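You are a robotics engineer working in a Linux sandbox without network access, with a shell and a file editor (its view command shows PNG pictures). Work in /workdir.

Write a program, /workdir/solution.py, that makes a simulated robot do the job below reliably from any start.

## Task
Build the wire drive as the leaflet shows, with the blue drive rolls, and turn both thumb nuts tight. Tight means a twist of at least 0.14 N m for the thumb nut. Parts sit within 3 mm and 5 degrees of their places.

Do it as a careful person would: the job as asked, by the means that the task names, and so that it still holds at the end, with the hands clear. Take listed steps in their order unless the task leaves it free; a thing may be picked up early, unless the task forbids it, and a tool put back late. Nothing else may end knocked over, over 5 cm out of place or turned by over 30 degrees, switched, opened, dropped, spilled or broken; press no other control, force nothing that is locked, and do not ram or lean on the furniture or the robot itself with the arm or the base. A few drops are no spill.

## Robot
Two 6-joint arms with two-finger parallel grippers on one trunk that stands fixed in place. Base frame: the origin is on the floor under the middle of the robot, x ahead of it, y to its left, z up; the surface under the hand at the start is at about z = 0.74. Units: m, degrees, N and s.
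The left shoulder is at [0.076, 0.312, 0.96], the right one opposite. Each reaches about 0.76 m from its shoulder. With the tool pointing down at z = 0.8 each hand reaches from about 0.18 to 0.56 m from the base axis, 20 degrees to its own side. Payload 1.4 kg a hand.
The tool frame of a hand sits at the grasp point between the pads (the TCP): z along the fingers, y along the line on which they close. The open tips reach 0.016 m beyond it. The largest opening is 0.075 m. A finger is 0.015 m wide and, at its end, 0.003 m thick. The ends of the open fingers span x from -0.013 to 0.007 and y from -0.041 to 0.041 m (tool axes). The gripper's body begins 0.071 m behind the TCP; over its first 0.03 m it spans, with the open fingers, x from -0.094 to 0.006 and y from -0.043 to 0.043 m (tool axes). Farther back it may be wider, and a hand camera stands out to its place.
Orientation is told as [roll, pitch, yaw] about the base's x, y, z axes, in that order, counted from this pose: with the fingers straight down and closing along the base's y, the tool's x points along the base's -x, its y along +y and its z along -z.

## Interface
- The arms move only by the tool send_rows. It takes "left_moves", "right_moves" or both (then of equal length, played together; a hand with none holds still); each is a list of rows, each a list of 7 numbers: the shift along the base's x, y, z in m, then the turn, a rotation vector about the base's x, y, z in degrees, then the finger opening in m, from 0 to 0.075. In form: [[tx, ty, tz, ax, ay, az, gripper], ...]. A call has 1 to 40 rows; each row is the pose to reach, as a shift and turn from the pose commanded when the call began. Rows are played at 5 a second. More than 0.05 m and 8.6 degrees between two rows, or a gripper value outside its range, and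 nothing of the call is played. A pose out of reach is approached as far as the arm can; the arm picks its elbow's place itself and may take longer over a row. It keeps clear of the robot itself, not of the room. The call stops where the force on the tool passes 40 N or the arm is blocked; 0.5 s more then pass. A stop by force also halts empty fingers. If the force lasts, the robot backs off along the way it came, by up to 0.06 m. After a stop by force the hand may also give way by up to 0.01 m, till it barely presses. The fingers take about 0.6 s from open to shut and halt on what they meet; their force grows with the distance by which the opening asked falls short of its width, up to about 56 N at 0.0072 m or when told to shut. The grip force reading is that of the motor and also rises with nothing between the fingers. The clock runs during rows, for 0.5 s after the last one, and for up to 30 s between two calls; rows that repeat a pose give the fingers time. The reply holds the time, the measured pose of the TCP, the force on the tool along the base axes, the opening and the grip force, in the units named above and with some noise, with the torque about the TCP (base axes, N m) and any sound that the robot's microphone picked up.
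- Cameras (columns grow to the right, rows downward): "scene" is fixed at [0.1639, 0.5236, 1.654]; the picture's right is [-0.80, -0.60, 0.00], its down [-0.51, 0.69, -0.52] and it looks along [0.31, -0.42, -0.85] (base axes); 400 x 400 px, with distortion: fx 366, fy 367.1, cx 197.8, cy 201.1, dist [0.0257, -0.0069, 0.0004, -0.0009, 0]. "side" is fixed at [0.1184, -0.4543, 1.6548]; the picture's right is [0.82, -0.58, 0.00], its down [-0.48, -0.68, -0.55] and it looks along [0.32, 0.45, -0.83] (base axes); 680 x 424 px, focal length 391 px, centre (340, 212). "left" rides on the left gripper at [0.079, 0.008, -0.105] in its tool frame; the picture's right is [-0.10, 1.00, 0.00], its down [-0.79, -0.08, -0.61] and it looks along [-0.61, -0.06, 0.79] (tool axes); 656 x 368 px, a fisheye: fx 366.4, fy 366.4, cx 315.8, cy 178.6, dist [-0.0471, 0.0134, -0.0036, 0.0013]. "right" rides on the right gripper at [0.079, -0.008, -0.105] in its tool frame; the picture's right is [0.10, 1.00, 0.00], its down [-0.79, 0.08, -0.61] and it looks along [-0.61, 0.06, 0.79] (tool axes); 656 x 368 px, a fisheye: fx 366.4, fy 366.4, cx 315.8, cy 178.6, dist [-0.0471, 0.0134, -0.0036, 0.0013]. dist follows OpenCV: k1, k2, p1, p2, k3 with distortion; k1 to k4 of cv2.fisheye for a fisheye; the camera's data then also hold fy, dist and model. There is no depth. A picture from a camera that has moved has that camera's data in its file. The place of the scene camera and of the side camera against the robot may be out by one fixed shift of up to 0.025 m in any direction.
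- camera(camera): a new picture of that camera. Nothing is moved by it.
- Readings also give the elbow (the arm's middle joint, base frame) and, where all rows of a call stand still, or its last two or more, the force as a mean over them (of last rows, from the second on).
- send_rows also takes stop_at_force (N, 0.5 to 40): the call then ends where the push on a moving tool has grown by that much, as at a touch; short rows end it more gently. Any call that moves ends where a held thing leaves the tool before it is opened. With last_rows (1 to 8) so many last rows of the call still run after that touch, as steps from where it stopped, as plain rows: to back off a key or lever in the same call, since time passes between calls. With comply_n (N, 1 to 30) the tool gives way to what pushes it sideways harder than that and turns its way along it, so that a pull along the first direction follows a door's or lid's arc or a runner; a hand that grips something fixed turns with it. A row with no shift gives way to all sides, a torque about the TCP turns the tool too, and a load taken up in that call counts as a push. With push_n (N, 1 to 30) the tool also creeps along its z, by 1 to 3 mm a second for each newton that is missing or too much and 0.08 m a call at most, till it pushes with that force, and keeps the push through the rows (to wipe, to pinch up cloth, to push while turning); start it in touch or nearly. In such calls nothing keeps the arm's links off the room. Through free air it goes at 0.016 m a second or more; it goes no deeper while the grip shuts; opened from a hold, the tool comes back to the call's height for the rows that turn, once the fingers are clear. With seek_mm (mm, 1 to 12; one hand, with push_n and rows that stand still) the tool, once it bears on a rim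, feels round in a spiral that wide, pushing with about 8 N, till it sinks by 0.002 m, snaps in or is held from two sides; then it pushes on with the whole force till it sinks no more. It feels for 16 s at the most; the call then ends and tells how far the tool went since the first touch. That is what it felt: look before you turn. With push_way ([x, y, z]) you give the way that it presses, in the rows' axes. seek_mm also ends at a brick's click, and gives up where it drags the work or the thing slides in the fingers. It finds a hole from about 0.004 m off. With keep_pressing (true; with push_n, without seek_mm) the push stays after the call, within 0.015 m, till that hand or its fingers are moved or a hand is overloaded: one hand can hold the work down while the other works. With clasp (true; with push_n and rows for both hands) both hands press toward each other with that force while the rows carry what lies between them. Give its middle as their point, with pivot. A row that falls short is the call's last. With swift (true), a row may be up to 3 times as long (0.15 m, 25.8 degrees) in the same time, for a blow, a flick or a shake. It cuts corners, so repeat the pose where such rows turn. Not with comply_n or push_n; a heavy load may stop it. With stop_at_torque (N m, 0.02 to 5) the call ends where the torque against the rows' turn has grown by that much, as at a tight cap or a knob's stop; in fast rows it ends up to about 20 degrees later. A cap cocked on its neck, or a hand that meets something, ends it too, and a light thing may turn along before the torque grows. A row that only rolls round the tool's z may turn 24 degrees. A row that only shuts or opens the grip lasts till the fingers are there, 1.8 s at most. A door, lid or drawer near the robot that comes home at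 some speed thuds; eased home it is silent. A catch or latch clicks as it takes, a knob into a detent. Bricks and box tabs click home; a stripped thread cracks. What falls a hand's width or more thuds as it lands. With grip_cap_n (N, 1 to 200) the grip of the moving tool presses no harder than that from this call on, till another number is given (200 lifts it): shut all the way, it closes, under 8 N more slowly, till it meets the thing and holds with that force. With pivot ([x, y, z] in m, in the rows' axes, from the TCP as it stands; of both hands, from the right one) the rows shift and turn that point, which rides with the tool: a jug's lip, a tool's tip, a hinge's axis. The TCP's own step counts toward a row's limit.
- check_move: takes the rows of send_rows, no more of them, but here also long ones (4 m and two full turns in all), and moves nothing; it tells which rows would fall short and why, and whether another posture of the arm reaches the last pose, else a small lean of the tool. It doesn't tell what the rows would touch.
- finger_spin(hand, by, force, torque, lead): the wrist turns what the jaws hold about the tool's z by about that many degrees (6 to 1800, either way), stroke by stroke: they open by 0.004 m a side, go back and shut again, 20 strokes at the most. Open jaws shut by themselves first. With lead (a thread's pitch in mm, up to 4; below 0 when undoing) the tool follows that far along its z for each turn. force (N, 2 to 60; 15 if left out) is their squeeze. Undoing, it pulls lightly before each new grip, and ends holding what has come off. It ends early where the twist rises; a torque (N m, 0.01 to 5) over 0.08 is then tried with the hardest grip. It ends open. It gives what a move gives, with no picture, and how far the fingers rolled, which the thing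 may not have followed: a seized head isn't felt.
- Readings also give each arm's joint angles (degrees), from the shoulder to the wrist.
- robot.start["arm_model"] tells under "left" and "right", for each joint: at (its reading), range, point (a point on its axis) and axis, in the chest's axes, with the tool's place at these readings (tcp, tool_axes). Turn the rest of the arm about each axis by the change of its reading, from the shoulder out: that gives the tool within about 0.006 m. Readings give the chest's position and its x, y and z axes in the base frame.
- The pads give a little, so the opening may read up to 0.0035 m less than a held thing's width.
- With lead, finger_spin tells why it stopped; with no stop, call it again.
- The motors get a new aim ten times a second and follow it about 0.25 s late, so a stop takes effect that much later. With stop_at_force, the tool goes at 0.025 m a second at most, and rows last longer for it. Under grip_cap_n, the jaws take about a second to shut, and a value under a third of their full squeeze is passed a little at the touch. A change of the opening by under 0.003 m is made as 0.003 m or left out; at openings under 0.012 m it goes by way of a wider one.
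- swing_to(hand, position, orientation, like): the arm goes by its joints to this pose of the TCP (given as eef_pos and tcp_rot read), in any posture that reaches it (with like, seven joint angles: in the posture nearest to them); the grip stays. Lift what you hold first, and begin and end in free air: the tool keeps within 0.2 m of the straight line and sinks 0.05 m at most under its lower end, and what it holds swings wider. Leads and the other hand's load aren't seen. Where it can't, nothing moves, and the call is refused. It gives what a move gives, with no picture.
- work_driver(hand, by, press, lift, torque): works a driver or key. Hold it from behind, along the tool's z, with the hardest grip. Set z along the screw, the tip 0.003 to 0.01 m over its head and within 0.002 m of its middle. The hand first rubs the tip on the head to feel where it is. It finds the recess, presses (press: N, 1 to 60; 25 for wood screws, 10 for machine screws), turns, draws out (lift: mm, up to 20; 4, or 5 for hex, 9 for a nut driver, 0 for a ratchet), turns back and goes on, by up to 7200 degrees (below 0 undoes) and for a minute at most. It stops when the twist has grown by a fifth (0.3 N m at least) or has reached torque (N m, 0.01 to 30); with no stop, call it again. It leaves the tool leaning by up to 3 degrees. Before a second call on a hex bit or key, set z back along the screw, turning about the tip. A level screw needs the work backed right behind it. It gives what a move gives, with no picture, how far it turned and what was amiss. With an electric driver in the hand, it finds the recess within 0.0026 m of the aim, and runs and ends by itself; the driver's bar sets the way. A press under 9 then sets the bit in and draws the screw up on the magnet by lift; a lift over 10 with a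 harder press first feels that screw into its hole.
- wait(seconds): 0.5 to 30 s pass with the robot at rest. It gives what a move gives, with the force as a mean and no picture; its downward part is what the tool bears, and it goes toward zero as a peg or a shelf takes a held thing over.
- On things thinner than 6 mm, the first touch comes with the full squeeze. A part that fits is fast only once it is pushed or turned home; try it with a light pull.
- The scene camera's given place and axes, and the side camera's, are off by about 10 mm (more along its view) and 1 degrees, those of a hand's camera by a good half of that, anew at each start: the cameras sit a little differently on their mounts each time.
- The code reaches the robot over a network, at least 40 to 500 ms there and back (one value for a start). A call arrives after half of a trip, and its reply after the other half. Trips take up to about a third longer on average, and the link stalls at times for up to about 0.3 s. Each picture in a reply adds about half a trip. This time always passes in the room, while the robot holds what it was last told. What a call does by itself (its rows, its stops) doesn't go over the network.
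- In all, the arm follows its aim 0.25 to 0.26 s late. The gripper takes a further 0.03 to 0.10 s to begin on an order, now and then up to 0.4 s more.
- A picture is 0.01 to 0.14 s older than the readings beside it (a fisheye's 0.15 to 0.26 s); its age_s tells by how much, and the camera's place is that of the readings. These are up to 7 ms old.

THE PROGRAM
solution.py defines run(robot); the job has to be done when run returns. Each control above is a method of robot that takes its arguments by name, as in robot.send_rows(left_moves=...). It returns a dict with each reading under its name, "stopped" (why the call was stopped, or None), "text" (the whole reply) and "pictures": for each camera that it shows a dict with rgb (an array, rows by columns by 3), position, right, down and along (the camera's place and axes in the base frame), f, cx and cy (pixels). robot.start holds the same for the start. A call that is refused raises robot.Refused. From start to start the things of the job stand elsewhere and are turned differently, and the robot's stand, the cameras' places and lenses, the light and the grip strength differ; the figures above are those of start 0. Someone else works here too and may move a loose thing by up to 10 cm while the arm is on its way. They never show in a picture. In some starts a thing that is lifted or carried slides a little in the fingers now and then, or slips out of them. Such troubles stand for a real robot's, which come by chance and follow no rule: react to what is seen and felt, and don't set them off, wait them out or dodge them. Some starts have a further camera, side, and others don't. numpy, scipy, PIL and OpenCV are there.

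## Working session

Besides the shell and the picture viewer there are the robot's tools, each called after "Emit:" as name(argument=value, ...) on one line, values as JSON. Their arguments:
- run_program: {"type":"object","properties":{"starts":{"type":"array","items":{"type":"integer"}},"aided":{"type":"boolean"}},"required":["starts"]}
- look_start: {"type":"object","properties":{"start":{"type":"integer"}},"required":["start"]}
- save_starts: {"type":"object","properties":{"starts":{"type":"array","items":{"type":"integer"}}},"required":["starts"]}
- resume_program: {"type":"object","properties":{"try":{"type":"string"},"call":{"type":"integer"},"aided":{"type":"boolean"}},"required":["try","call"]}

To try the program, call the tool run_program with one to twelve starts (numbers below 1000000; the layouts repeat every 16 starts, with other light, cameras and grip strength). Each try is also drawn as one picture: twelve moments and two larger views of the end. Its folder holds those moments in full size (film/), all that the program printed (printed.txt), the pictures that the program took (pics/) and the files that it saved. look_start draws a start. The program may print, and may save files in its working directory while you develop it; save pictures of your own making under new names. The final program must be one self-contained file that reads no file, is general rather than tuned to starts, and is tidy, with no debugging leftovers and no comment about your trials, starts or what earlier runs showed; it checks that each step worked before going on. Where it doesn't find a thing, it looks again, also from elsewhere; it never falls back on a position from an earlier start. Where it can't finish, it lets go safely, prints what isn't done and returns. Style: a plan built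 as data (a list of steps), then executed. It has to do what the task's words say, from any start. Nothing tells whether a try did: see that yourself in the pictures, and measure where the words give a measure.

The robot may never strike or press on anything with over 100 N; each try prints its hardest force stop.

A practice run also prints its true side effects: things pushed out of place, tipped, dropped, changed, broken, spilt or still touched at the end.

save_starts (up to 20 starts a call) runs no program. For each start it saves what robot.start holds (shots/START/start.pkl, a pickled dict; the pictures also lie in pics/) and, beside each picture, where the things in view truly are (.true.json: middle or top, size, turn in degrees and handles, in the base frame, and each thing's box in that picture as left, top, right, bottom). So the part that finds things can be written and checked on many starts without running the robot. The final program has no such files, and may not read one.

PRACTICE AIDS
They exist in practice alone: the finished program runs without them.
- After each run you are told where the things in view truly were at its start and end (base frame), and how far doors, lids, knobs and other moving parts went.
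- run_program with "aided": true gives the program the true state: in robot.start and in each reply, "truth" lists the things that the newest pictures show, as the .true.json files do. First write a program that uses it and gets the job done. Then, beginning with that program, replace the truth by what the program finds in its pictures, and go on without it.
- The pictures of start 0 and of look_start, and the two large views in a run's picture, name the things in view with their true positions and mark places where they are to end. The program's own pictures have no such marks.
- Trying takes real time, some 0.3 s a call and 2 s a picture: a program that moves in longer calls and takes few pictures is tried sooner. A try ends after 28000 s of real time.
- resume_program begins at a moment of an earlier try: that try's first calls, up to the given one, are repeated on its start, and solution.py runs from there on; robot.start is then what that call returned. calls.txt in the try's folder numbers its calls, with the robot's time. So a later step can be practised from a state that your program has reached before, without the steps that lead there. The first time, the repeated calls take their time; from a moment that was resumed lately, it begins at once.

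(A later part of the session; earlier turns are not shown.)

```bash
cd /workdir; cat src/l_job.py
```

```text
# ---------------------------------------------------------------- doing the job

PITCH = 1.25
TRIES = 7


def zigzag(count, size=1.3):
    return np.r_[size * (-1.0) ** np.arange(count - 4), 0.9, -0.7, 0, 0]


def offset(goal, place):
    """Shifts (mm) and turns (degrees) of the place against the goal."""
    return untwist(inv(goal) @ place) / DEGREES


class Load:
    """A thing in the fingers: held is its pose in the tool as last seen, expected where the pads should have it."""

    def __init__(self, thing, grip, held):
        self.thing, self.grip, self.kind = thing, grip, thing.kind
        closing = math.degrees(math.atan2(-held[1, 0], held[1, 1]))
        self.contact = pose((*self.kind.hold, grip.floor + 3), turn("z", 90 * round(closing / 90) if self.kind.flat else closing))
        now = held @ self.contact
        squared = pose(now[:3, 3] * (1, 0, 1), rot(cross(now[:3, 1], np.array([0, 1.0, 0]))) @ now[:3, :3])
        self.held = self.expected = squared @ inv(self.contact)

    def firmness(self, slack=1.0):
        """How well the pads fix the thing; slack widens it for sliding and pivoting between them."""
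        axes = self.contact[:3, :3].T
        change = np.block([[axes, axes @ cross(self.contact[:3, 3], np.eye(3))], [np.zeros((3, 3)), axes]])
        return change.T @ belief((1.2 * slack, 0.4, 1.2 * slack), (0.6, 0.8 * slack, 0.3 if self.kind.flat else 5)) @ change

    def slides(self):
        """Poses in the tool to which the thing may have slid."""
        moves = [shift(x, 0, z) for x in (-4, 0, 4) for z in (0, -4, -8)] + [turn("y", a) for a in (-20, -10, 10, 20)]
        return [self.held @ self.contact @ move @ inv(self.contact) for move in moves]


class Job:
    """Carries out the steps of the plan; plate is the plate's place as the working hand last saw it."""

    def __init__(self, robot):
        self.bench = Bench([Arm(robot, side, robot.start) for side in ("left", "right")])
        self.scout = Scout(self.bench)
        self.arm = self.load = self.plate = None

    # ---- taking and letting go

    def spot(self, view, thing, reach):
        """Takes the thing's place from the picture, searching within reach pixels."""
        kind, others = thing.kind, self.bench.solids(thing)
        if reach:
            yaws = np.arange(4) * kind.period / 4 if kind.round and kind.period else (0,)
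            found = search(view, kind.shape, [thing.place @ turn("z", a) for a in yaws], reach, belief((6, 6, 2), (0.3, 0.3, 8)), others)
        else:
            found = fit([view], kind.shape, thing.place, belief((1.5, 1.5, 1), (0.3, 0.3, 2)), others)
        LOG("spot", view, found, thing, reach)
        if found.score < 0.22:
            thing.lost = True
            raise Trouble("the %s is not where it was seen" % kind.name)
        thing.place = upright(found.place)

    def take(self, way, gap=PICKING_GAP):
        bench, arm, thing, grip, planned = self.bench, way.arm, way.thing, way.grip, way.thing.place

        def grasp(rise=0.0):
            place = pose(thing.place[:3, 3], planned) if thing.kind.round else thing.place
            return arm.drawn_in(shift(z=rise) @ place @ grip.tool)

        self.arm, above = arm, max(thing.kind.height + 16, 36) - grip.floor
        bench.travel(arm, grasp(above), opening=grip.width + gap)
        view = arm.look()
        if gap == PICKING_GAP:
            self.scout.confirm(view, thing)
        self.spot(view, thing, 30)
        if gap == PICKING_GAP and cost_of(bench, arm, grasp(), grip.width + gap, thing) == math.inf:
            raise Trouble("the %s needs another grip" % thing.kind.name)
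        arm.settle(grasp(above - 3), grasp())
        for _ in range(3):
            self.spot(arm.look(), thing, 0)
            miss = offset(grasp(), arm.tool)[:3]
            LOG("at grasp", miss)
            if np.all(np.abs(miss) < (2.0, 2.3, 1.7)):
                break
            if miss[2] < -6:
                arm.settle(arm.drawn_in(shift(z=above - 5) @ arm.aim), grasp(above - 5), grasp(above - 5), grasp())
            else:
                arm.settle(grasp(5), pose(0.5 * (arm.aim - arm.tool)[:3, 3]) @ grasp())
        arm.grip(0, grip_cap_n=200)
        LOG("closed", arm.opening, grip.width)
        if not -4 < arm.opening - grip.width < 2:
            thing.lost = True
            self.let_go(grip.width + gap)
            raise Trouble("the fingers did not get the %s" % thing.kind.name)
        self.load = Load(thing, grip, inv(arm.tool) @ thing.place)
        bench.loose.remove(thing)

    def let_go(self, opening):
        arm = self.arm
        arm.play([arm.tool] * 3)
        arm.grip(opening)
        self.load = None
        arm.go(arm.drawn_in(shift(z=15) @ arm.aim), arm.drawn_in(shift(z=38) @ arm.aim), step=8)

    def held_place(self):
        if self.arm.opening < self.load.grip.width - 5:
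            raise Trouble("the %s slipped from the fingers" % self.load.kind.name)
        return self.arm.tool @ self.load.held

    def tool_for(self, place, rise=0.0):
        return self.arm.drawn_in(shift(z=rise) @ place @ inv(self.load.held))

    def sight(self):
        """Looks where the held thing sits in the fingers, and where the plate lies from here."""
        self.held_place()
        view, bench, load = self.arm.look(), self.bench, self.load
        shape, others = load.kind.shape, bench.assembly()
        held = fit([view], shape, view.tool @ load.held, load.firmness(), others, view.tool @ load.expected)
        slid = max((fit([view], shape, view.tool @ start, load.firmness(4), others) for start in load.slides()), key=lambda f: f.score)
        LOG("sight", view, held, slid, self)
        if slid.score > held.score + 0.05:
            held, load.expected = slid, inv(view.tool) @ slid.place
        load.held = inv(view.tool) @ held.place
        self.plate = fit([view], PLATE, bench.plate, belief(1.5, 0.3), others[1:] + [(shape, held.place)]).place
        LOG("plate", view, self)

    def lower(self, goal, depth, wiggle=0.0):
        """Lowers the held thing and presses it down, aiming this much deeper than the goal."""
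        count = math.ceil(max(offset(goal, self.held_place())[2] + depth, 5) / 2.5)
        start, end = self.arm.aim, self.tool_for(goal, -depth)
        tools = [between(start, end, (k + 1) / count) for k in range(count)]
        tools += [self.tool_for(goal @ turn("z", wiggle * a), -depth) for a in (0.5, 1, 0.3, -0.3, -1, -0.5) * bool(wiggle) + (0,) * 6]
        self.arm.play(tools, zigzag(len(tools)))
        LOG("lower", offset(goal, self.held_place()))

    def set_down(self, place):
        """Stands the held thing on the mat."""
        bench, thing, width = self.bench, self.load.thing, self.load.grip.width
        bench.travel(self.arm, self.tool_for(place, 30), load=self.load)
        self.sight()
        self.arm.settle(self.tool_for(place, 8), step=6)
        self.lower(place, 6)
        thing.place = upright(self.held_place())
        thing.place[2, 3] = place[2, 3]
        bench.loose.append(thing)
        self.let_go(width + PICKING_GAP)

    def fetch(self, step):
        """Takes up a part for this step. Returns the pose on the plate in which it is to go on."""
        bench = self.bench
        for relay in (True, False, False):
            way = best_way(bench, [t for t in bench.loose if t.kind is step.kind], bench.plate @ step.seat @ turn("z", step.swing), relay)
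            if way is None or way.cost == math.inf:
                break
            LOG("way", step.label, way)
            self.take(way)
            end = way.end @ turn("z", heading(way.grip.tool @ self.load.held) * step.kind.round)
            if way.final:
                return inv(bench.plate) @ end
            self.set_down(end)
        raise Trouble("no arm can bring the %s" % step.label)

    # ---- putting parts on

    def feel(self, goal, entry, aside):
        """Lands the thing a little short of its pin or pocket and slides it over it. Returns its height over the goal."""
        arm = self.arm
        frame = turn("z", bearing(arm, goal[:3, 3]))[:3, :3]
        arm.settle(self.tool_for(pose(frame @ (-2, aside, entry + 6)) @ goal), step=6)
        LOG("felt from", frame.T @ (self.held_place() - goal)[:3, 3])
        path = [(-2, z) for z in (4, 2.5, 1, -0.5, -2, -3.5, -5, -6.5)] + [(r, -7) for r in (-1, 0, 1, 0, -1.5, -3, -4.5, -3, -1.5)]
        path += [(0, -9)] + [(0, -11)] * 4
        wiggle = np.sin(np.arange(len(path)) * 1.1) * np.r_[np.zeros(6), np.full(len(path) - 10, 2.0 * self.load.kind.flat), np.zeros(4)]
        arm.play([self.tool_for(pose(frame @ (r, aside, entry + z)) @ goal @ turn("z", a)) for (r, z), a in zip(path, wiggle)], zigzag(len(path)))
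        LOG("felt to", aside, entry, frame.T @ (self.held_place() - goal)[:3, 3])
        return offset(goal, self.held_place())[2]

    def landings(self, step, goal):
        """Lands the held thing on its pin or pocket again and again, and yields its height over the goal each time."""
        clear = max(step.entry, STUD_TOP - goal[2, 3] if step.kind is BLUE_ROLL else 0)
        self.bench.travel(self.arm, self.tool_for(self.bench.plate @ goal, clear + 16), load=self.load)
        self.sight()
        for aside in (0, 0, 1, -1, 0, 2, -2):
            self.arm.go(self.tool_for(self.plate @ goal, clear + 8), step=6)
            self.sight()
            yield self.feel(self.plate @ goal, step.entry, aside)

    def push_home(self, step, goal):
        """Presses the held thing down to its seat, swings it shut and lets it go."""
        self.lower(self.plate @ goal, 7)
        seat = goal if step.kind.round else step.seat @ turn("z", -step.swing / 8)
        if step.swing:
            self.lower(self.plate @ seat, 3)
        for _ in range(3):
            self.sight()
            miss = offset(self.plate @ seat, self.held_place())
            LOG("pushed", miss)
            if miss[2] < 2.0:
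                break
            self.lower(self.plate @ seat, 11, 9.0 if step.kind.round else 2.0)
        if miss[2] > step.entry - 3:
            raise Trouble("the %s did not go down" % step.label)
        self.bench.fitted[step.label] = Thing(step.kind, seat)
        self.let_go(self.load.grip.width + PLACING_GAP)

    def inspect(self, step, view):
        """Measures the fitted part in the picture. Returns its pose on the plate."""
        bench, thing = self.bench, self.bench.fitted[step.label]
        self.plate = fit([view], PLATE, bench.plate, belief(1.5, 0.3), bench.assembly()[1:]).place
        seat = self.plate @ pose(step.seat[:3, 3], thing.place)
        yaws = np.arange(3) * step.kind.period / 3 if step.kind.round else (0, -8, 8)
        starts = [seat @ turn("z", a) for a in sorted(set(yaws))] + [seat @ shift(z=z) for z in (3.5, 7, 11)]
        found = max((fit([view], step.kind.shape, start, belief((0.7, 0.7, 3), (1, 1, 5)), bench.assembly(self.plate, thing)) for start in starts),
                    key=lambda f: f.score)
        LOG("inspect", view, found, step, self)
        if found.score < 0.22:
            self.unfit(step, seat).lost = True
            raise Trouble("the %s is not on the plate" % step.label)
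        return inv(self.plate) @ found.place

    def unfit(self, step, place):
        """Counts a fitted part among the loose ones again."""
        thing = self.bench.fitted.pop(step.label)
        thing.place = upright(place)
        self.bench.loose.append(thing)
        return thing

    def check(self, step):
        """Looks whether the part sits right, and seats it again if not."""
        for allowed in (2.0, 2.4, 2.8, 2.8):
            place = self.inspect(step, self.arm.look())
            miss = offset(step.seat, place)
            yaw = 0.0 if step.kind.round else miss[5] + step.swing / 6
            if abs(miss[2]) < allowed and abs(yaw) < allowed * (1.0 if step.swing else 1.4):
                self.bench.fitted[step.label].place = step.seat @ turn("z", heading(place))
                return
            thing = self.unfit(step, self.plate @ place)
            options = holds(self.bench, thing, thing.place, PLACING_GAP)
            if not options:
                break
            self.take(Way(*options[0], thing, thing.place), PLACING_GAP + 2)
            self.sight()
            self.push_home(step, step.seat @ turn("z", heading(inv(self.plate) @ self.held_place())))
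        raise Trouble("the %s does not sit right" % step.label)

    def fit(self, step):
        if step.label not in self.bench.fitted:
            goal = self.fetch(step)
            if not any(height < step.entry - 4 for height in self.landings(step, goal)):
                raise Trouble("the %s did not go in" % step.label)
            self.push_home(step, goal)
        self.check(step)

    # ---- the thumb nuts

    def start(self, step):
        """Turns the nut onto its stud till a light pull doesn't lift it off."""
        goal = self.fetch(step) @ turn("z", 25)
        for _ in self.landings(step, goal):
            path = [(-2, -a) for a in (*range(5, 51, 5), 50)] + [(z, -50) for z in (3, 8, 13, 17, 17, 17, 17, 17)]
            self.arm.play([self.tool_for(self.plate @ goal @ turn("z", a), z) for z, a in path], zigzag(len(path)))
            self.sight()
            height = offset(self.plate @ goal, self.held_place())[2]
            LOG("pulled", height)
            if height < step.entry + 3:
                self.bench.fitted[step.label] = Thing(NUT, shift(z=step.entry) @ step.seat)
                self.let_go(self.load.grip.width + 9)
                return
        raise Trouble("the thread did not take the %s" % step.label)

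    def tighten(self, step):
        if step.label not in self.bench.fitted:
            self.start(step)
        bench, wrench = self.bench, min((Wrench(arm, self.bench.plate @ step.seat) for arm in self.bench.arms), key=lambda w: w.cost)
        self.arm = wrench.arm
        bench.travel(self.arm, wrench.at(0, 38), opening=wrench.opening)
        height = offset(step.seat, self.inspect(step, self.arm.look()))[2]
        wrench.centre = (self.plate @ step.seat)[:3, 3]
        self.arm.settle(wrench.at(0, 26), wrench.at(0, -1), step=4)
        tight = wrench.run_down(height / PITCH * 360)
        self.let_go(wrench.opening)
        height = offset(step.seat, self.inspect(step, self.arm.look()))[2]
        if not tight or height > 2.2:
            raise Trouble("the %s is not tight yet" % step.label)
        bench.fitted[step.label].place = step.seat

    # ---- the whole job

    def recover(self):
        """After trouble: sets down what the hand holds, or notes that it is gone."""
        bench, arm, load = self.bench, self.arm, self.load
        if load is not None and arm.opening > load.grip.width - 5:
            places = sorted(free_places(bench, load.thing), key=lambda place: effort(arm, self.tool_for(place)) + norm((place - arm.tool)[:2, 3]) / 300)
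            for place in places[:30]:
                if cost_of(bench, arm, self.tool_for(place), load.grip.width + PICKING_GAP, None) < math.inf:
                    return self.set_down(place)
            raise Trouble("there is no room to set down the %s" % load.kind.name)
        if load is not None:
            load.thing.place, load.thing.lost, self.load = upright(arm.tool @ load.held), True, None
            bench.loose.append(load.thing)

    def carry_out(self, step):
        for _ in range(TRIES):
            try:
                self.recover()
                self.scout.find_lost()
                return getattr(self, step.action)(step)
            except Trouble as trouble:
                print("%s %s: %s" % (step.action, step.label, trouble))
        raise Trouble("gave up after %d tries" % TRIES)

    def withdraw(self):
        """Lets go of whatever is held and takes both hands away."""
        for action in [self.recover] + [functools.partial(self.bench.move, arm, arm.home) for arm in self.bench.arms]:
            try:
                action()
            except Trouble as trouble:
                print("While clearing the hands: %s" % trouble)


class Wrench:
    """Turns a thumb nut stroke by stroke. With the tool tilted like this, the wrist stays over the stud."""

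    GRIP = Grip(NUT, 0, 16, NUT.floors[0])

    def __init__(self, arm, seat):
        self.arm, self.centre, self.opening = arm, seat[:3, 3], self.GRIP.width + 9
        self.facing = bearing(arm, self.centre)
        self.sweep = max((a for a in range(0, 81, 5) if all(strain(arm, self.at(b, 0)) < 0.7 for b in (0, -a, a))), default=0)
        self.cost = effort(arm, self.at(0, 0)) - self.sweep / 10

    def at(self, yaw, height):
        return pose(self.centre + (0, 0, height), turn("z", self.facing + yaw)) @ self.GRIP.tool

    @property
    def yaw(self):
        return heading(self.arm.tool @ inv(self.at(0, 0)))

    def stroke(self, end, size, height, **options):
        yaws = np.linspace(self.yaw, end, math.ceil(abs(end - self.yaw) / size) + 1)[1:]
        return self.arm.play([self.arm.aim] + [self.at(a, height) for a in (*yaws, end, end, end)], (1.5, -1.1, 0), **options)

    def turn_back(self, end):
        self.arm.play([self.arm.tool] * 2)
        if not self.stroke(end, 18, -1, opening=self.opening, swift=True):
            raise Trouble("the open fingers were stopped at the nut")

    def run_down(self, left):
        """Turns the nut on with a light grip, slowly over the last of the degrees left. Tells whether it got tight."""
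        while left > -700:
            self.turn_back(self.sweep)
            far = left > 500
            free = self.stroke(-self.sweep, 16 if far else 7.5, -2, opening=0, grip_cap_n=24, stop_at_torque=0.15, swift=far)
            left -= max(self.sweep - self.yaw, 20)
            LOG("stroke", left, self.yaw, free, self.arm.opening, self.arm.moment, self.arm.tool[:3, 3] - self.at(self.yaw, 0)[:3, 3])
            if (not free or left < -300) and left < 700 and self.pull_tight():
                return True
        return False

    def pull_tight(self):
        """Turns on with the full grip till the wrist lags behind and its torque is well over what is asked."""
        arm, held_up = self.arm, 0
        self.turn_back(min(self.sweep, 30))
        arm.grip(0, grip_cap_n=200)
        for yaw in np.arange(self.yaw - 3, -min(self.sweep, 40), -2.5):
            if not arm.play([self.at(yaw, -2)] * 2) or arm.opening < self.GRIP.width - 4:
                break
            LOG("tight", self.yaw - yaw, arm.moment)
            lag, torque = self.yaw - yaw, arm.moment[2]
            held_up += lag > 3.0 and torque > 0.38
            if held_up == 5 or lag > 3.6 and torque > 0.52:
                return True
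        return False


def run(robot):
    job, left = Job(robot), list(PLAN)
    try:
        job.scout.take_stock(robot.start["pictures"])
        while left:
            job.carry_out(left[0])
            LOG("done", left[0], job)
            left.pop(0)
    except (Trouble, robot.Refused) as trouble:
        print("Stopped: %s" % trouble)
    job.withdraw()
    print("Not done: " + ", ".join("%s %s" % (step.action, step.label) for step in left) if left else "The wire drive is built.")
```

```bash
cd /workdir; cat src/b_shape.py src/c_hand.py src/c_parts.py src/d_kinds.py
```

```text
# ---------------------------------------------------------------- shapes made of simple solids

ALONG = {"z": np.eye(4), "x": turn("y", 90), "y": turn("x", -90)}


class Shape:
    """Cylinders and convex blocks, with the edges that a camera can see on them."""

    def __init__(self, step=1.5):
        self.step = step
        self.curves, self.barrels, self.cylinders, self.blocks, self.skin = [], [], [], [], []
        self.points = self.tangents = self.planes = None

    def line(self, a, b):
        a, b = np.asarray(a, float), np.asarray(b, float)
        n = max(2, round(norm(b - a) / self.step + 0.013))
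        share = (np.arange(n)[:, None] + 0.5) / n
        self.curves.append((a + share * (b - a), np.tile(unit(b - a), (n, 1))))

    def loop(self, corners):
        for a, b in zip(corners, np.roll(corners, 1, axis=0)):
            self.line(a, b)

    def ring(self, centre, radius, axis="z"):
        n = max(12, round(2 * math.pi * radius / self.step))
        a = np.arange(n) * 2 * math.pi / n
        frame = pose(centre, ALONG[axis])
        self.curves.append((apply(frame, np.c_[radius * np.cos(a), radius * np.sin(a), 0 * a]),
                            np.c_[-np.sin(a), np.cos(a), 0 * a] @ frame[:3, :3].T))

    def cylinder(self, foot, radius, length, axis="z", rims=(0, 1), sides=True):
        frame = pose(foot, ALONG[axis])
        self.cylinders.append((frame, radius, length))
        for end in rims:
            self.ring(apply(frame, (0, 0, end * length)), radius, axis)
        if sides:
            self.barrels.append((frame, radius, length))
        a, h = np.meshgrid(np.linspace(0, 2 * math.pi, max(8, int(radius * 2.5)), endpoint=False),
                           np.linspace(0, length, max(2, int(length / 3) + 1)))
        rim = np.c_[radius * np.cos(a).ravel(), radius * np.sin(a).ravel(), h.ravel()]
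        self.skin += [apply(frame, rim * (k, k, 1)) for k in (1, 0.5)]

    def block(self, corners):
        corners = np.asarray(corners, float)
        planes = np.unique(ConvexHull(corners).equations.round(5), axis=0)
        self.blocks.append((planes, corners))

    def prism(self, outline, low, high, rims=(0, 1), sides=True):
        levels = [np.c_[outline, np.full(len(outline), float(z))] for z in (low, high)]
        self.block(np.vstack(levels))
        for end in rims:
            self.loop(levels[end])
        for a, b in zip(*levels) if sides else ():
            self.line(a, b)
        for level in levels:
            for a, b in zip(level, np.roll(level, 1, axis=0)):
                self.skin.append(np.linspace(a, b, max(2, int(norm(b - a) / 3))))

    def box(self, xs, ys, zs, **options):
        self.prism(rectangle(xs, ys), *zs, **options)

    def done(self):
        self.points, self.tangents = (np.vstack(c) for c in zip(*self.curves))
        self.skin = np.vstack(self.skin) if self.skin else self.points
        everything = np.vstack([self.points, self.skin] + [c for _, c in self.blocks])
        self.centre = (everything.min(0) + everything.max(0)) / 2
        self.radius = norm(everything - self.centre, axis=1).max()
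        return self

    def edges(self, eye):
        """Points and tangents of the fixed edges and of the barrels' outlines as seen from eye."""
        points, tangents = [self.points], [self.tangents]
        for frame, radius, length in self.barrels:
            e = (eye - frame[:3, 3]) @ frame[:3, :3]
            spread = math.acos(min(1.0, radius / max(math.hypot(e[0], e[1]), 1e-6)))
            n = max(2, round(length / self.step + 0.013))
            for a in math.atan2(e[1], e[0]) + np.array([-spread, spread]):
                foot = apply(frame, (radius * math.cos(a), radius * math.sin(a), 0))
                points.append(foot + np.outer((np.arange(n) + 0.5) * length / n, frame[:3, 2]))
                tangents.append(np.tile(frame[:3, 2], (n, 1)))
        return np.vstack(points), np.vstack(tangents)

    def hides(self, eye, points, grow=-0.15):
        """Which of the points lie behind a solid, seen from eye."""
        way = points - eye
        reach = norm(way, axis=1)
        way = way / reach[:, None]
        along = way @ (self.centre - eye)
        near = (norm(self.centre - eye) ** 2 - along ** 2 < (self.radius + 3) ** 2) & (along - self.radius < reach)
        hidden = np.zeros(len(points), bool)
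        if not near.any():
            return hidden
        way, reach = way[near], reach[near] - 0.3
        hit = np.zeros(len(way), bool)
        for frame, radius, length in self.cylinders:
            e, d = (eye - frame[:3, 3]) @ frame[:3, :3], way @ frame[:3, :3] + 1e-9
            a, b = d[:, 0] ** 2 + d[:, 1] ** 2, d[:, 0] * e[0] + d[:, 1] * e[1]
            square = b * b - a * (e[0] ** 2 + e[1] ** 2 - (radius + grow) ** 2)
            root = np.sqrt(np.maximum(square, 0))
            low, high = (-grow - e[2]) / d[:, 2], (length + grow - e[2]) / d[:, 2]
            enter = np.maximum(np.maximum((-b - root) / a, np.minimum(low, high)), 0)
            hit |= enter < np.minimum(np.minimum((root - b) / a, np.maximum(low, high)), reach)
        for planes, _ in self.blocks:
            slope = way @ planes[:, :3].T + 1e-9
            meets = (grow - planes[:, :3] @ eye - planes[:, 3]) / slope
            enter = np.where(slope < 0, meets, 0).max(1)
            hit |= enter < np.minimum(np.where(slope > 0, meets, 1e9).min(1), reach)
        hidden[near] = hit
        return hidden

    def distance(self, points):
        """About how far each point lies outside the solids (below 0 inside)."""
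        least = np.full(len(points), 1e3)
        for frame, radius, length in self.cylinders:
            p = (points - frame[:3, 3]) @ frame[:3, :3]
            out, over = np.hypot(p[:, 0], p[:, 1]) - radius, np.abs(p[:, 2] - length / 2) - length / 2
            least = np.minimum(least, np.where((out > 0) & (over > 0), np.hypot(out, over), np.maximum(out, over)))
        for planes, _ in self.blocks:
            least = np.minimum(least, (points @ planes[:, :3].T + planes[:, 3]).max(1))
        return least


def rectangle(xs, ys):
    return np.array([(xs[0], ys[0]), (xs[1], ys[0]), (xs[1], ys[1]), (xs[0], ys[1])], float)


# ---------------------------------------------------------------- the hand, in its tool frame

TIP = 18.3
FINGER = {16.0: (-0.8, 2.7), -9.6: (0.7, 7.3), -26.0: (1.7, 14.1), -33.0: (2.1, 17.0),
          -40.0: (2.5, 19.9), -48.0: (3.0, 23.3), -62.0: (3.8, 23.3)}
FINGER_BLOCKS = (((7, 16.0), (-3, 16.0), (7, -9.6), (-28.6, -9.6)),
                 ((7, -9.6), (-28.6, -9.6), (-45, -26.0), (7, -48.0), (-45, -48.0), (7, -62.0), (-45, -62.0)),
                 ((-45, -26.0), (-75, -33.0), (-94, -40.0), (-94, -62.0), (-45, -62.0)))


@functools.lru_cache(maxsize=64)
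def hand_shape(opening):
    """Both fingers at this opening, and the gripper's body."""
    s = Shape(1.0)
    for side in (-1, 1):
        def corner(x, z, outer):
            return x, side * (opening / 2 + FINGER[z][outer]), z

        for block in FINGER_BLOCKS:
            s.block([corner(x, z, outer) for x, z in block for outer in (0, 1)])
        path = [corner(7, z, outer) for z, outer in ((-48.0, 0), (16.0, 0), (16.0, 1), (-9.6, 1), (-48.0, 1), (-62.0, 1))]
        for a, b in list(zip(path, path[1:])) + [(corner(-3, 16.0, 0), end) for end in (corner(7, 16.0, 0), corner(-45, -26.0, 0))]:
            s.line(a, b)
    s.box((-94, 7), (-opening / 2 - 23, opening / 2 + 23), (-72, -62), rims=(), sides=False)
    s.box((-94, 7), (-45, 45), (-101, -66), rims=(), sides=False)
    s.cylinder((-44, 0, -200), 31, 100, rims=(), sides=False)
    return s.done()


@functools.lru_cache(maxsize=64)
def hand_cloud(opening):
    """Points on the hand's surface, close together at the fingertips, for collision checks."""
    points = []
    heights = sorted(FINGER)
    for z in np.r_[TIP, 16:-12:-2.5, -14:-63:-6]:
        far = np.interp(z, (-40, -33, -26, 16), (-94, -75, -45, -3))
        xs = np.linspace(far, 7, max(4, min(9, int((7 - far) / 3.5))))
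        for outer in (0, 1):
            y = opening / 2 + np.interp(z, heights, [FINGER[h][outer] for h in heights])
            points += [(x, side * y, z) for x in xs for side in (-1, 1)]
    points += [(x, y, z) for x in np.linspace(-94, 7, 8) for y in np.linspace(-45, 45, 7) for z in (-64, -101)]
    points += [(79 + x, y, -105 + z) for x in (-16, 16) for y in (-24, 0, 24) for z in (-16, 16)]
    points += [(32 * math.cos(a) - 44, 32 * math.sin(a), z) for a in np.arange(10) * math.pi / 5 for z in range(-120, -221, -25)]
    return np.array(points)


# ---------------------------------------------------------------- the wire drive
# The plate's frame: x along the wire from inlet to outlet, y towards the motor, z up from its top face.
# A part's frame has its origin in its foot, under its bore where it has one, and lies like the plate's when fitted.

TABLE = -50.0
STUD_TOP = 28.1
SMALL_PIN = (0.0, -33.5)
STUDS = ((-31.0, -20.2), (31.0, -20.2))
ARM_PINS = ((-14.0, 46.2), (14.0, 46.2))
SIDE_PINS = ((-69.9, 19.2), (69.9, 19.2))
MIDDLE_POCKET, INLET_POCKET = (0.0, 0.0), (-68.9, 0.0)


def plate_shape():
    s = Shape(2.0)
    s.box((-87.9, 87.9), (-57.9, 61.9), (-11.4, 0))
    s.cylinder((*SMALL_PIN, 0), 3.9, 14.5)
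    for side, stud, arm_pin, side_pin in zip((-1, 1), STUDS, ARM_PINS, SIDE_PINS):
        s.ring((side * 79.9, -49.7, 0), 3.85)
        s.cylinder((*stud, 0), 4.95, 20)
        s.cylinder((*stud, 20), 3.65, 8.1, rims=(1,))
        s.cylinder((*arm_pin, 0), 3.9, 28.9)
        s.cylinder((*side_pin, 0), 2.9, 21)
    for (x, y), (a, b) in ((MIDDLE_POCKET, (12.4, 7.35)), (INLET_POCKET, (10.3, 8.35))):
        s.loop(np.c_[rectangle((x - a, x + a), (y - b, y + b)), np.zeros(4)])
    s.box((60.1, 77.4), (-7.45, 7.45), (0, 21.8))
    s.cylinder((77.4, 0, 14.4), 5.25, 32.1, "x")
    s.cylinder((48, 0, 14.4), 2.1, 12.1, "x")
    s.cylinder((0, 43, -28.8), 16.4, 78.2, "y", rims=(1,))
    s.box((-36.8, 36.8), (-47.6, 43), (-44.7, -11.4), rims=(), sides=False)
    s.box((-69.9, 69.9), (-57.5, 60), (TABLE, -44.7), rims=(1,), sides=False)
    s.box((-98, 98), (-11, 11), (TABLE, -42), rims=(), sides=False)
    return s.done()


def gear_shape(teeth, tip, root, hub, bore, height):
    s = Shape(0.9)
    a = (np.arange(teeth)[:, None] + (-0.39, -0.12, 0.12, 0.39)).ravel() * 2 * math.pi / teeth
    r = np.tile((root, tip, tip, root), teeth)
    s.loop(np.c_[r * np.cos(a), r * np.sin(a), np.full(len(a), 8.3)])
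    s.cylinder((0, 0, 0), root + 0.5, 8.2, rims=(), sides=False)
    s.cylinder((0, 0, 8.3), hub, height - 8.3, rims=(1,))
    s.ring((0, 0, height), bore)
    return s.done()


def roll_shape():
    s = Shape(1.2)
    s.cylinder((0, 0, 0.3), 19.95, 11.3)
    s.ring((0, 0, 11.6), 11.35)
    for z in (4.85, 7.15):
        s.ring((0, 0, z), 19.95)
    return s.done()


def nut_shape():
    s = Shape(0.9)
    s.cylinder((0, 0, 0.3), 13.1, 14.5)
    s.ring((0, 0, 14.8), 4.5)
    return s.done()


def middle_guide_shape():
    s = Shape(1.2)
    s.box((-11.85, 11.85), (-6.87, 6.87), (0.2, 33.8))
    return s.done()


def inlet_guide_shape():
    s = Shape(1.2)
    s.box((-9.78, 9.78), (-7.72, 7.72), (0.1, 33.9))
    s.cylinder((9.78, 0, 20.8), 1.7, 10.9, "x", rims=(1,))
    s.cylinder((-22, 0, 20.8), 4.5, 12.2, "x", rims=(1,), sides=False)
    s.cylinder((-22, 0, 20.8), 7.25, 3, "x", rims=(0,), sides=False)
    return s.done()


def arm_shape(side):
    """A pressure arm whose fork points to that side."""
    s = Shape(1.2)
    flip = np.array([side, 1])
    cheek = np.array([(10.2, 5.4), (6.6, -25.9), (9.4, -34.1), (14.6, -36.7), (22.4, -36.0), (42.2, -3.4), (42.2, 5.4)])
    s.cylinder((0, 0, 0), 10.6, 27.4, rims=(1,))
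    s.ring((0, 0, 27.4), 4.2)
    s.prism(rectangle((15.9, 39.6), (-8.1, 3.7)) * flip, 27.9, 42)
    s.cylinder((side * 16.7, -26, 8.2), 20, 11)
    s.ring((side * 16.7, -26, 27.9), 4.9)
    s.prism(cheek * flip, 22.5, 27.9, rims=(1,), sides=False)
    s.prism(cheek * flip, 0, 4.7, rims=(), sides=False)
    for z in (4.7, 22.5):
        s.line((*cheek[4] * flip, z), (*cheek[5] * flip, z))
    s.prism(rectangle((10.2, 42.2), (-4.5, 5.4)) * flip, 0, 22.5, rims=(), sides=False)
    s.prism(rectangle((42.2, 66), (-4.5, 5.6)) * flip, 0, 7.4)
    for prong in ((42.2, 51.9), (60.2, 66)):
        s.prism(rectangle(prong, (-4.5, 5.6)) * flip, 7.4, 21.3, rims=(1,))
    return s.done()


def tensioner_shape():
    s = Shape(1.2)
    s.cylinder((0, 0, 0.3), 8.1, 23.3)
    s.ring((0, 0, 23.6), 3.35)
    s.cylinder((0, 7, 12), 2.2, 28, "y", rims=())
    s.cylinder((0, 35, 12), 6.3, 5.5, "y")
    s.cylinder((0, 40.5, 12), 11.55, 22.8, "y")
    return s.done()


def leaflet_shape():
    """The sheet leans back from the x axis, on a flat foot."""
    s = Shape(8.0)
    sheet = np.array([(-210, 0, 0), (210, 0, 0), (210, 134, 265), (-210, 134, 265)], float)
    s.loop(sheet)
    s.block(np.vstack([sheet, [(-210, 193, 0), (210, 193, 0)]]))
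    return s.done()


def platform_shape():
    """The board that carries the arms, in the base frame."""
    s = Shape(50.0)
    s.box((-75, 172), (-432, 432), (840, 893))
    return s.done()


MAT, BLUE, GREEN, RED, YELLOW, BRASS, STEEL, BLACK, OTHER, HIDDEN = range(10)


class Kind:
    """A kind of part and how it is taken: about an upright through hold, with the fingertips down to one of the floors.

    widths maps the directions of closing that are allowed (degrees from the part's y) to the width between the pads.
    """

    def __init__(self, name, count, shape, colours, floors, widths, hold=(0, 0), period=360):
        self.name, self.count, self.shape, self.colours = name, count, shape, colours
        self.floors, self.widths, self.hold, self.period = floors, widths, hold, period
        self.height = shape.skin[:, 2].max()
        self.round, self.flat = period < 90, len(widths) <= 4
        self.worth = np.zeros(HIDDEN + 1, np.float32)
        self.worth[[MAT, *colours]] = [-1, 1] + [0.6] * (len(colours) - 1)


def all_round(width):
    return dict.fromkeys(range(0, 360, 15), width)


def four_ways(thickness, length):
    return {0: thickness, 90: length, 180: thickness, 270: length}


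PLATE, LEAFLET, PLATFORM = plate_shape(), leaflet_shape(), platform_shape()
SMALL_GEAR = Kind("small gear", 1, gear_shape(12, 13.45, 11.95, 8.96, 4.03, 18), (BRASS, YELLOW, BLACK), (9.8,), all_round(18), period=30)
LARGE_GEAR = Kind("large gear", 2, gear_shape(20, 20.9, 19.15, 10.67, 5.07, 20), (STEEL, BLACK), (10.2,), all_round(21.3), period=18)
BLUE_ROLL = Kind("blue drive roll", 2, roll_shape(), (BLUE, STEEL, BLACK), (2.0,), all_round(40), period=0)
YELLOW_ROLL = Kind("yellow drive roll", 2, BLUE_ROLL.shape, (YELLOW, BRASS, STEEL, BLACK), (2.0,), all_round(40), period=0)
NUT = Kind("thumb nut", 2, nut_shape(), (BLACK, STEEL, BRASS), (3.5,), all_round(26), period=0)
MIDDLE_GUIDE = Kind("middle guide", 1, middle_guide_shape(), (BRASS, YELLOW), (20.0, 25.0), four_ways(13.8, 23.7), period=180)
INLET_GUIDE = Kind("inlet guide", 1, inlet_guide_shape(), (GREEN, BRASS), (20.0, 25.0), {0: 15.5, 180: 15.5})
LEFT_ARM = Kind("left pressure arm", 1, arm_shape(-1), (STEEL, BLACK), (30.0, 33.5), four_ways(11.8, 23.7), (-27.7, -2.2))
RIGHT_ARM = Kind("right pressure arm", 1, arm_shape(1), (STEEL, BLACK), (30.0, 33.5), four_ways(11.8, 23.7), (27.7, -2.2))
TENSIONER = Kind("tensioner", 2, tensioner_shape(), (RED, BLACK, STEEL), (11.0, 15.7), all_round(16.2))
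KINDS = (SMALL_GEAR, LARGE_GEAR, BLUE_ROLL, YELLOW_ROLL, NUT, MIDDLE_GUIDE, INLET_GUIDE, LEFT_ARM, RIGHT_ARM, TENSIONER)


class Thing:
    """One part; when it is lost, place tells where it was last."""

    def __init__(self, kind, place, score=1.0):
        self.kind, self.place, self.score = kind, place, score
        self.lost = False

    @property
    def middle(self):
        return apply(self.place, self.kind.shape.centre)

    def covers(self, point):
        return self.kind.shape.distance(apply(inv(self.place), [(*point[:2], self.middle[2])]))[0] < 6
```

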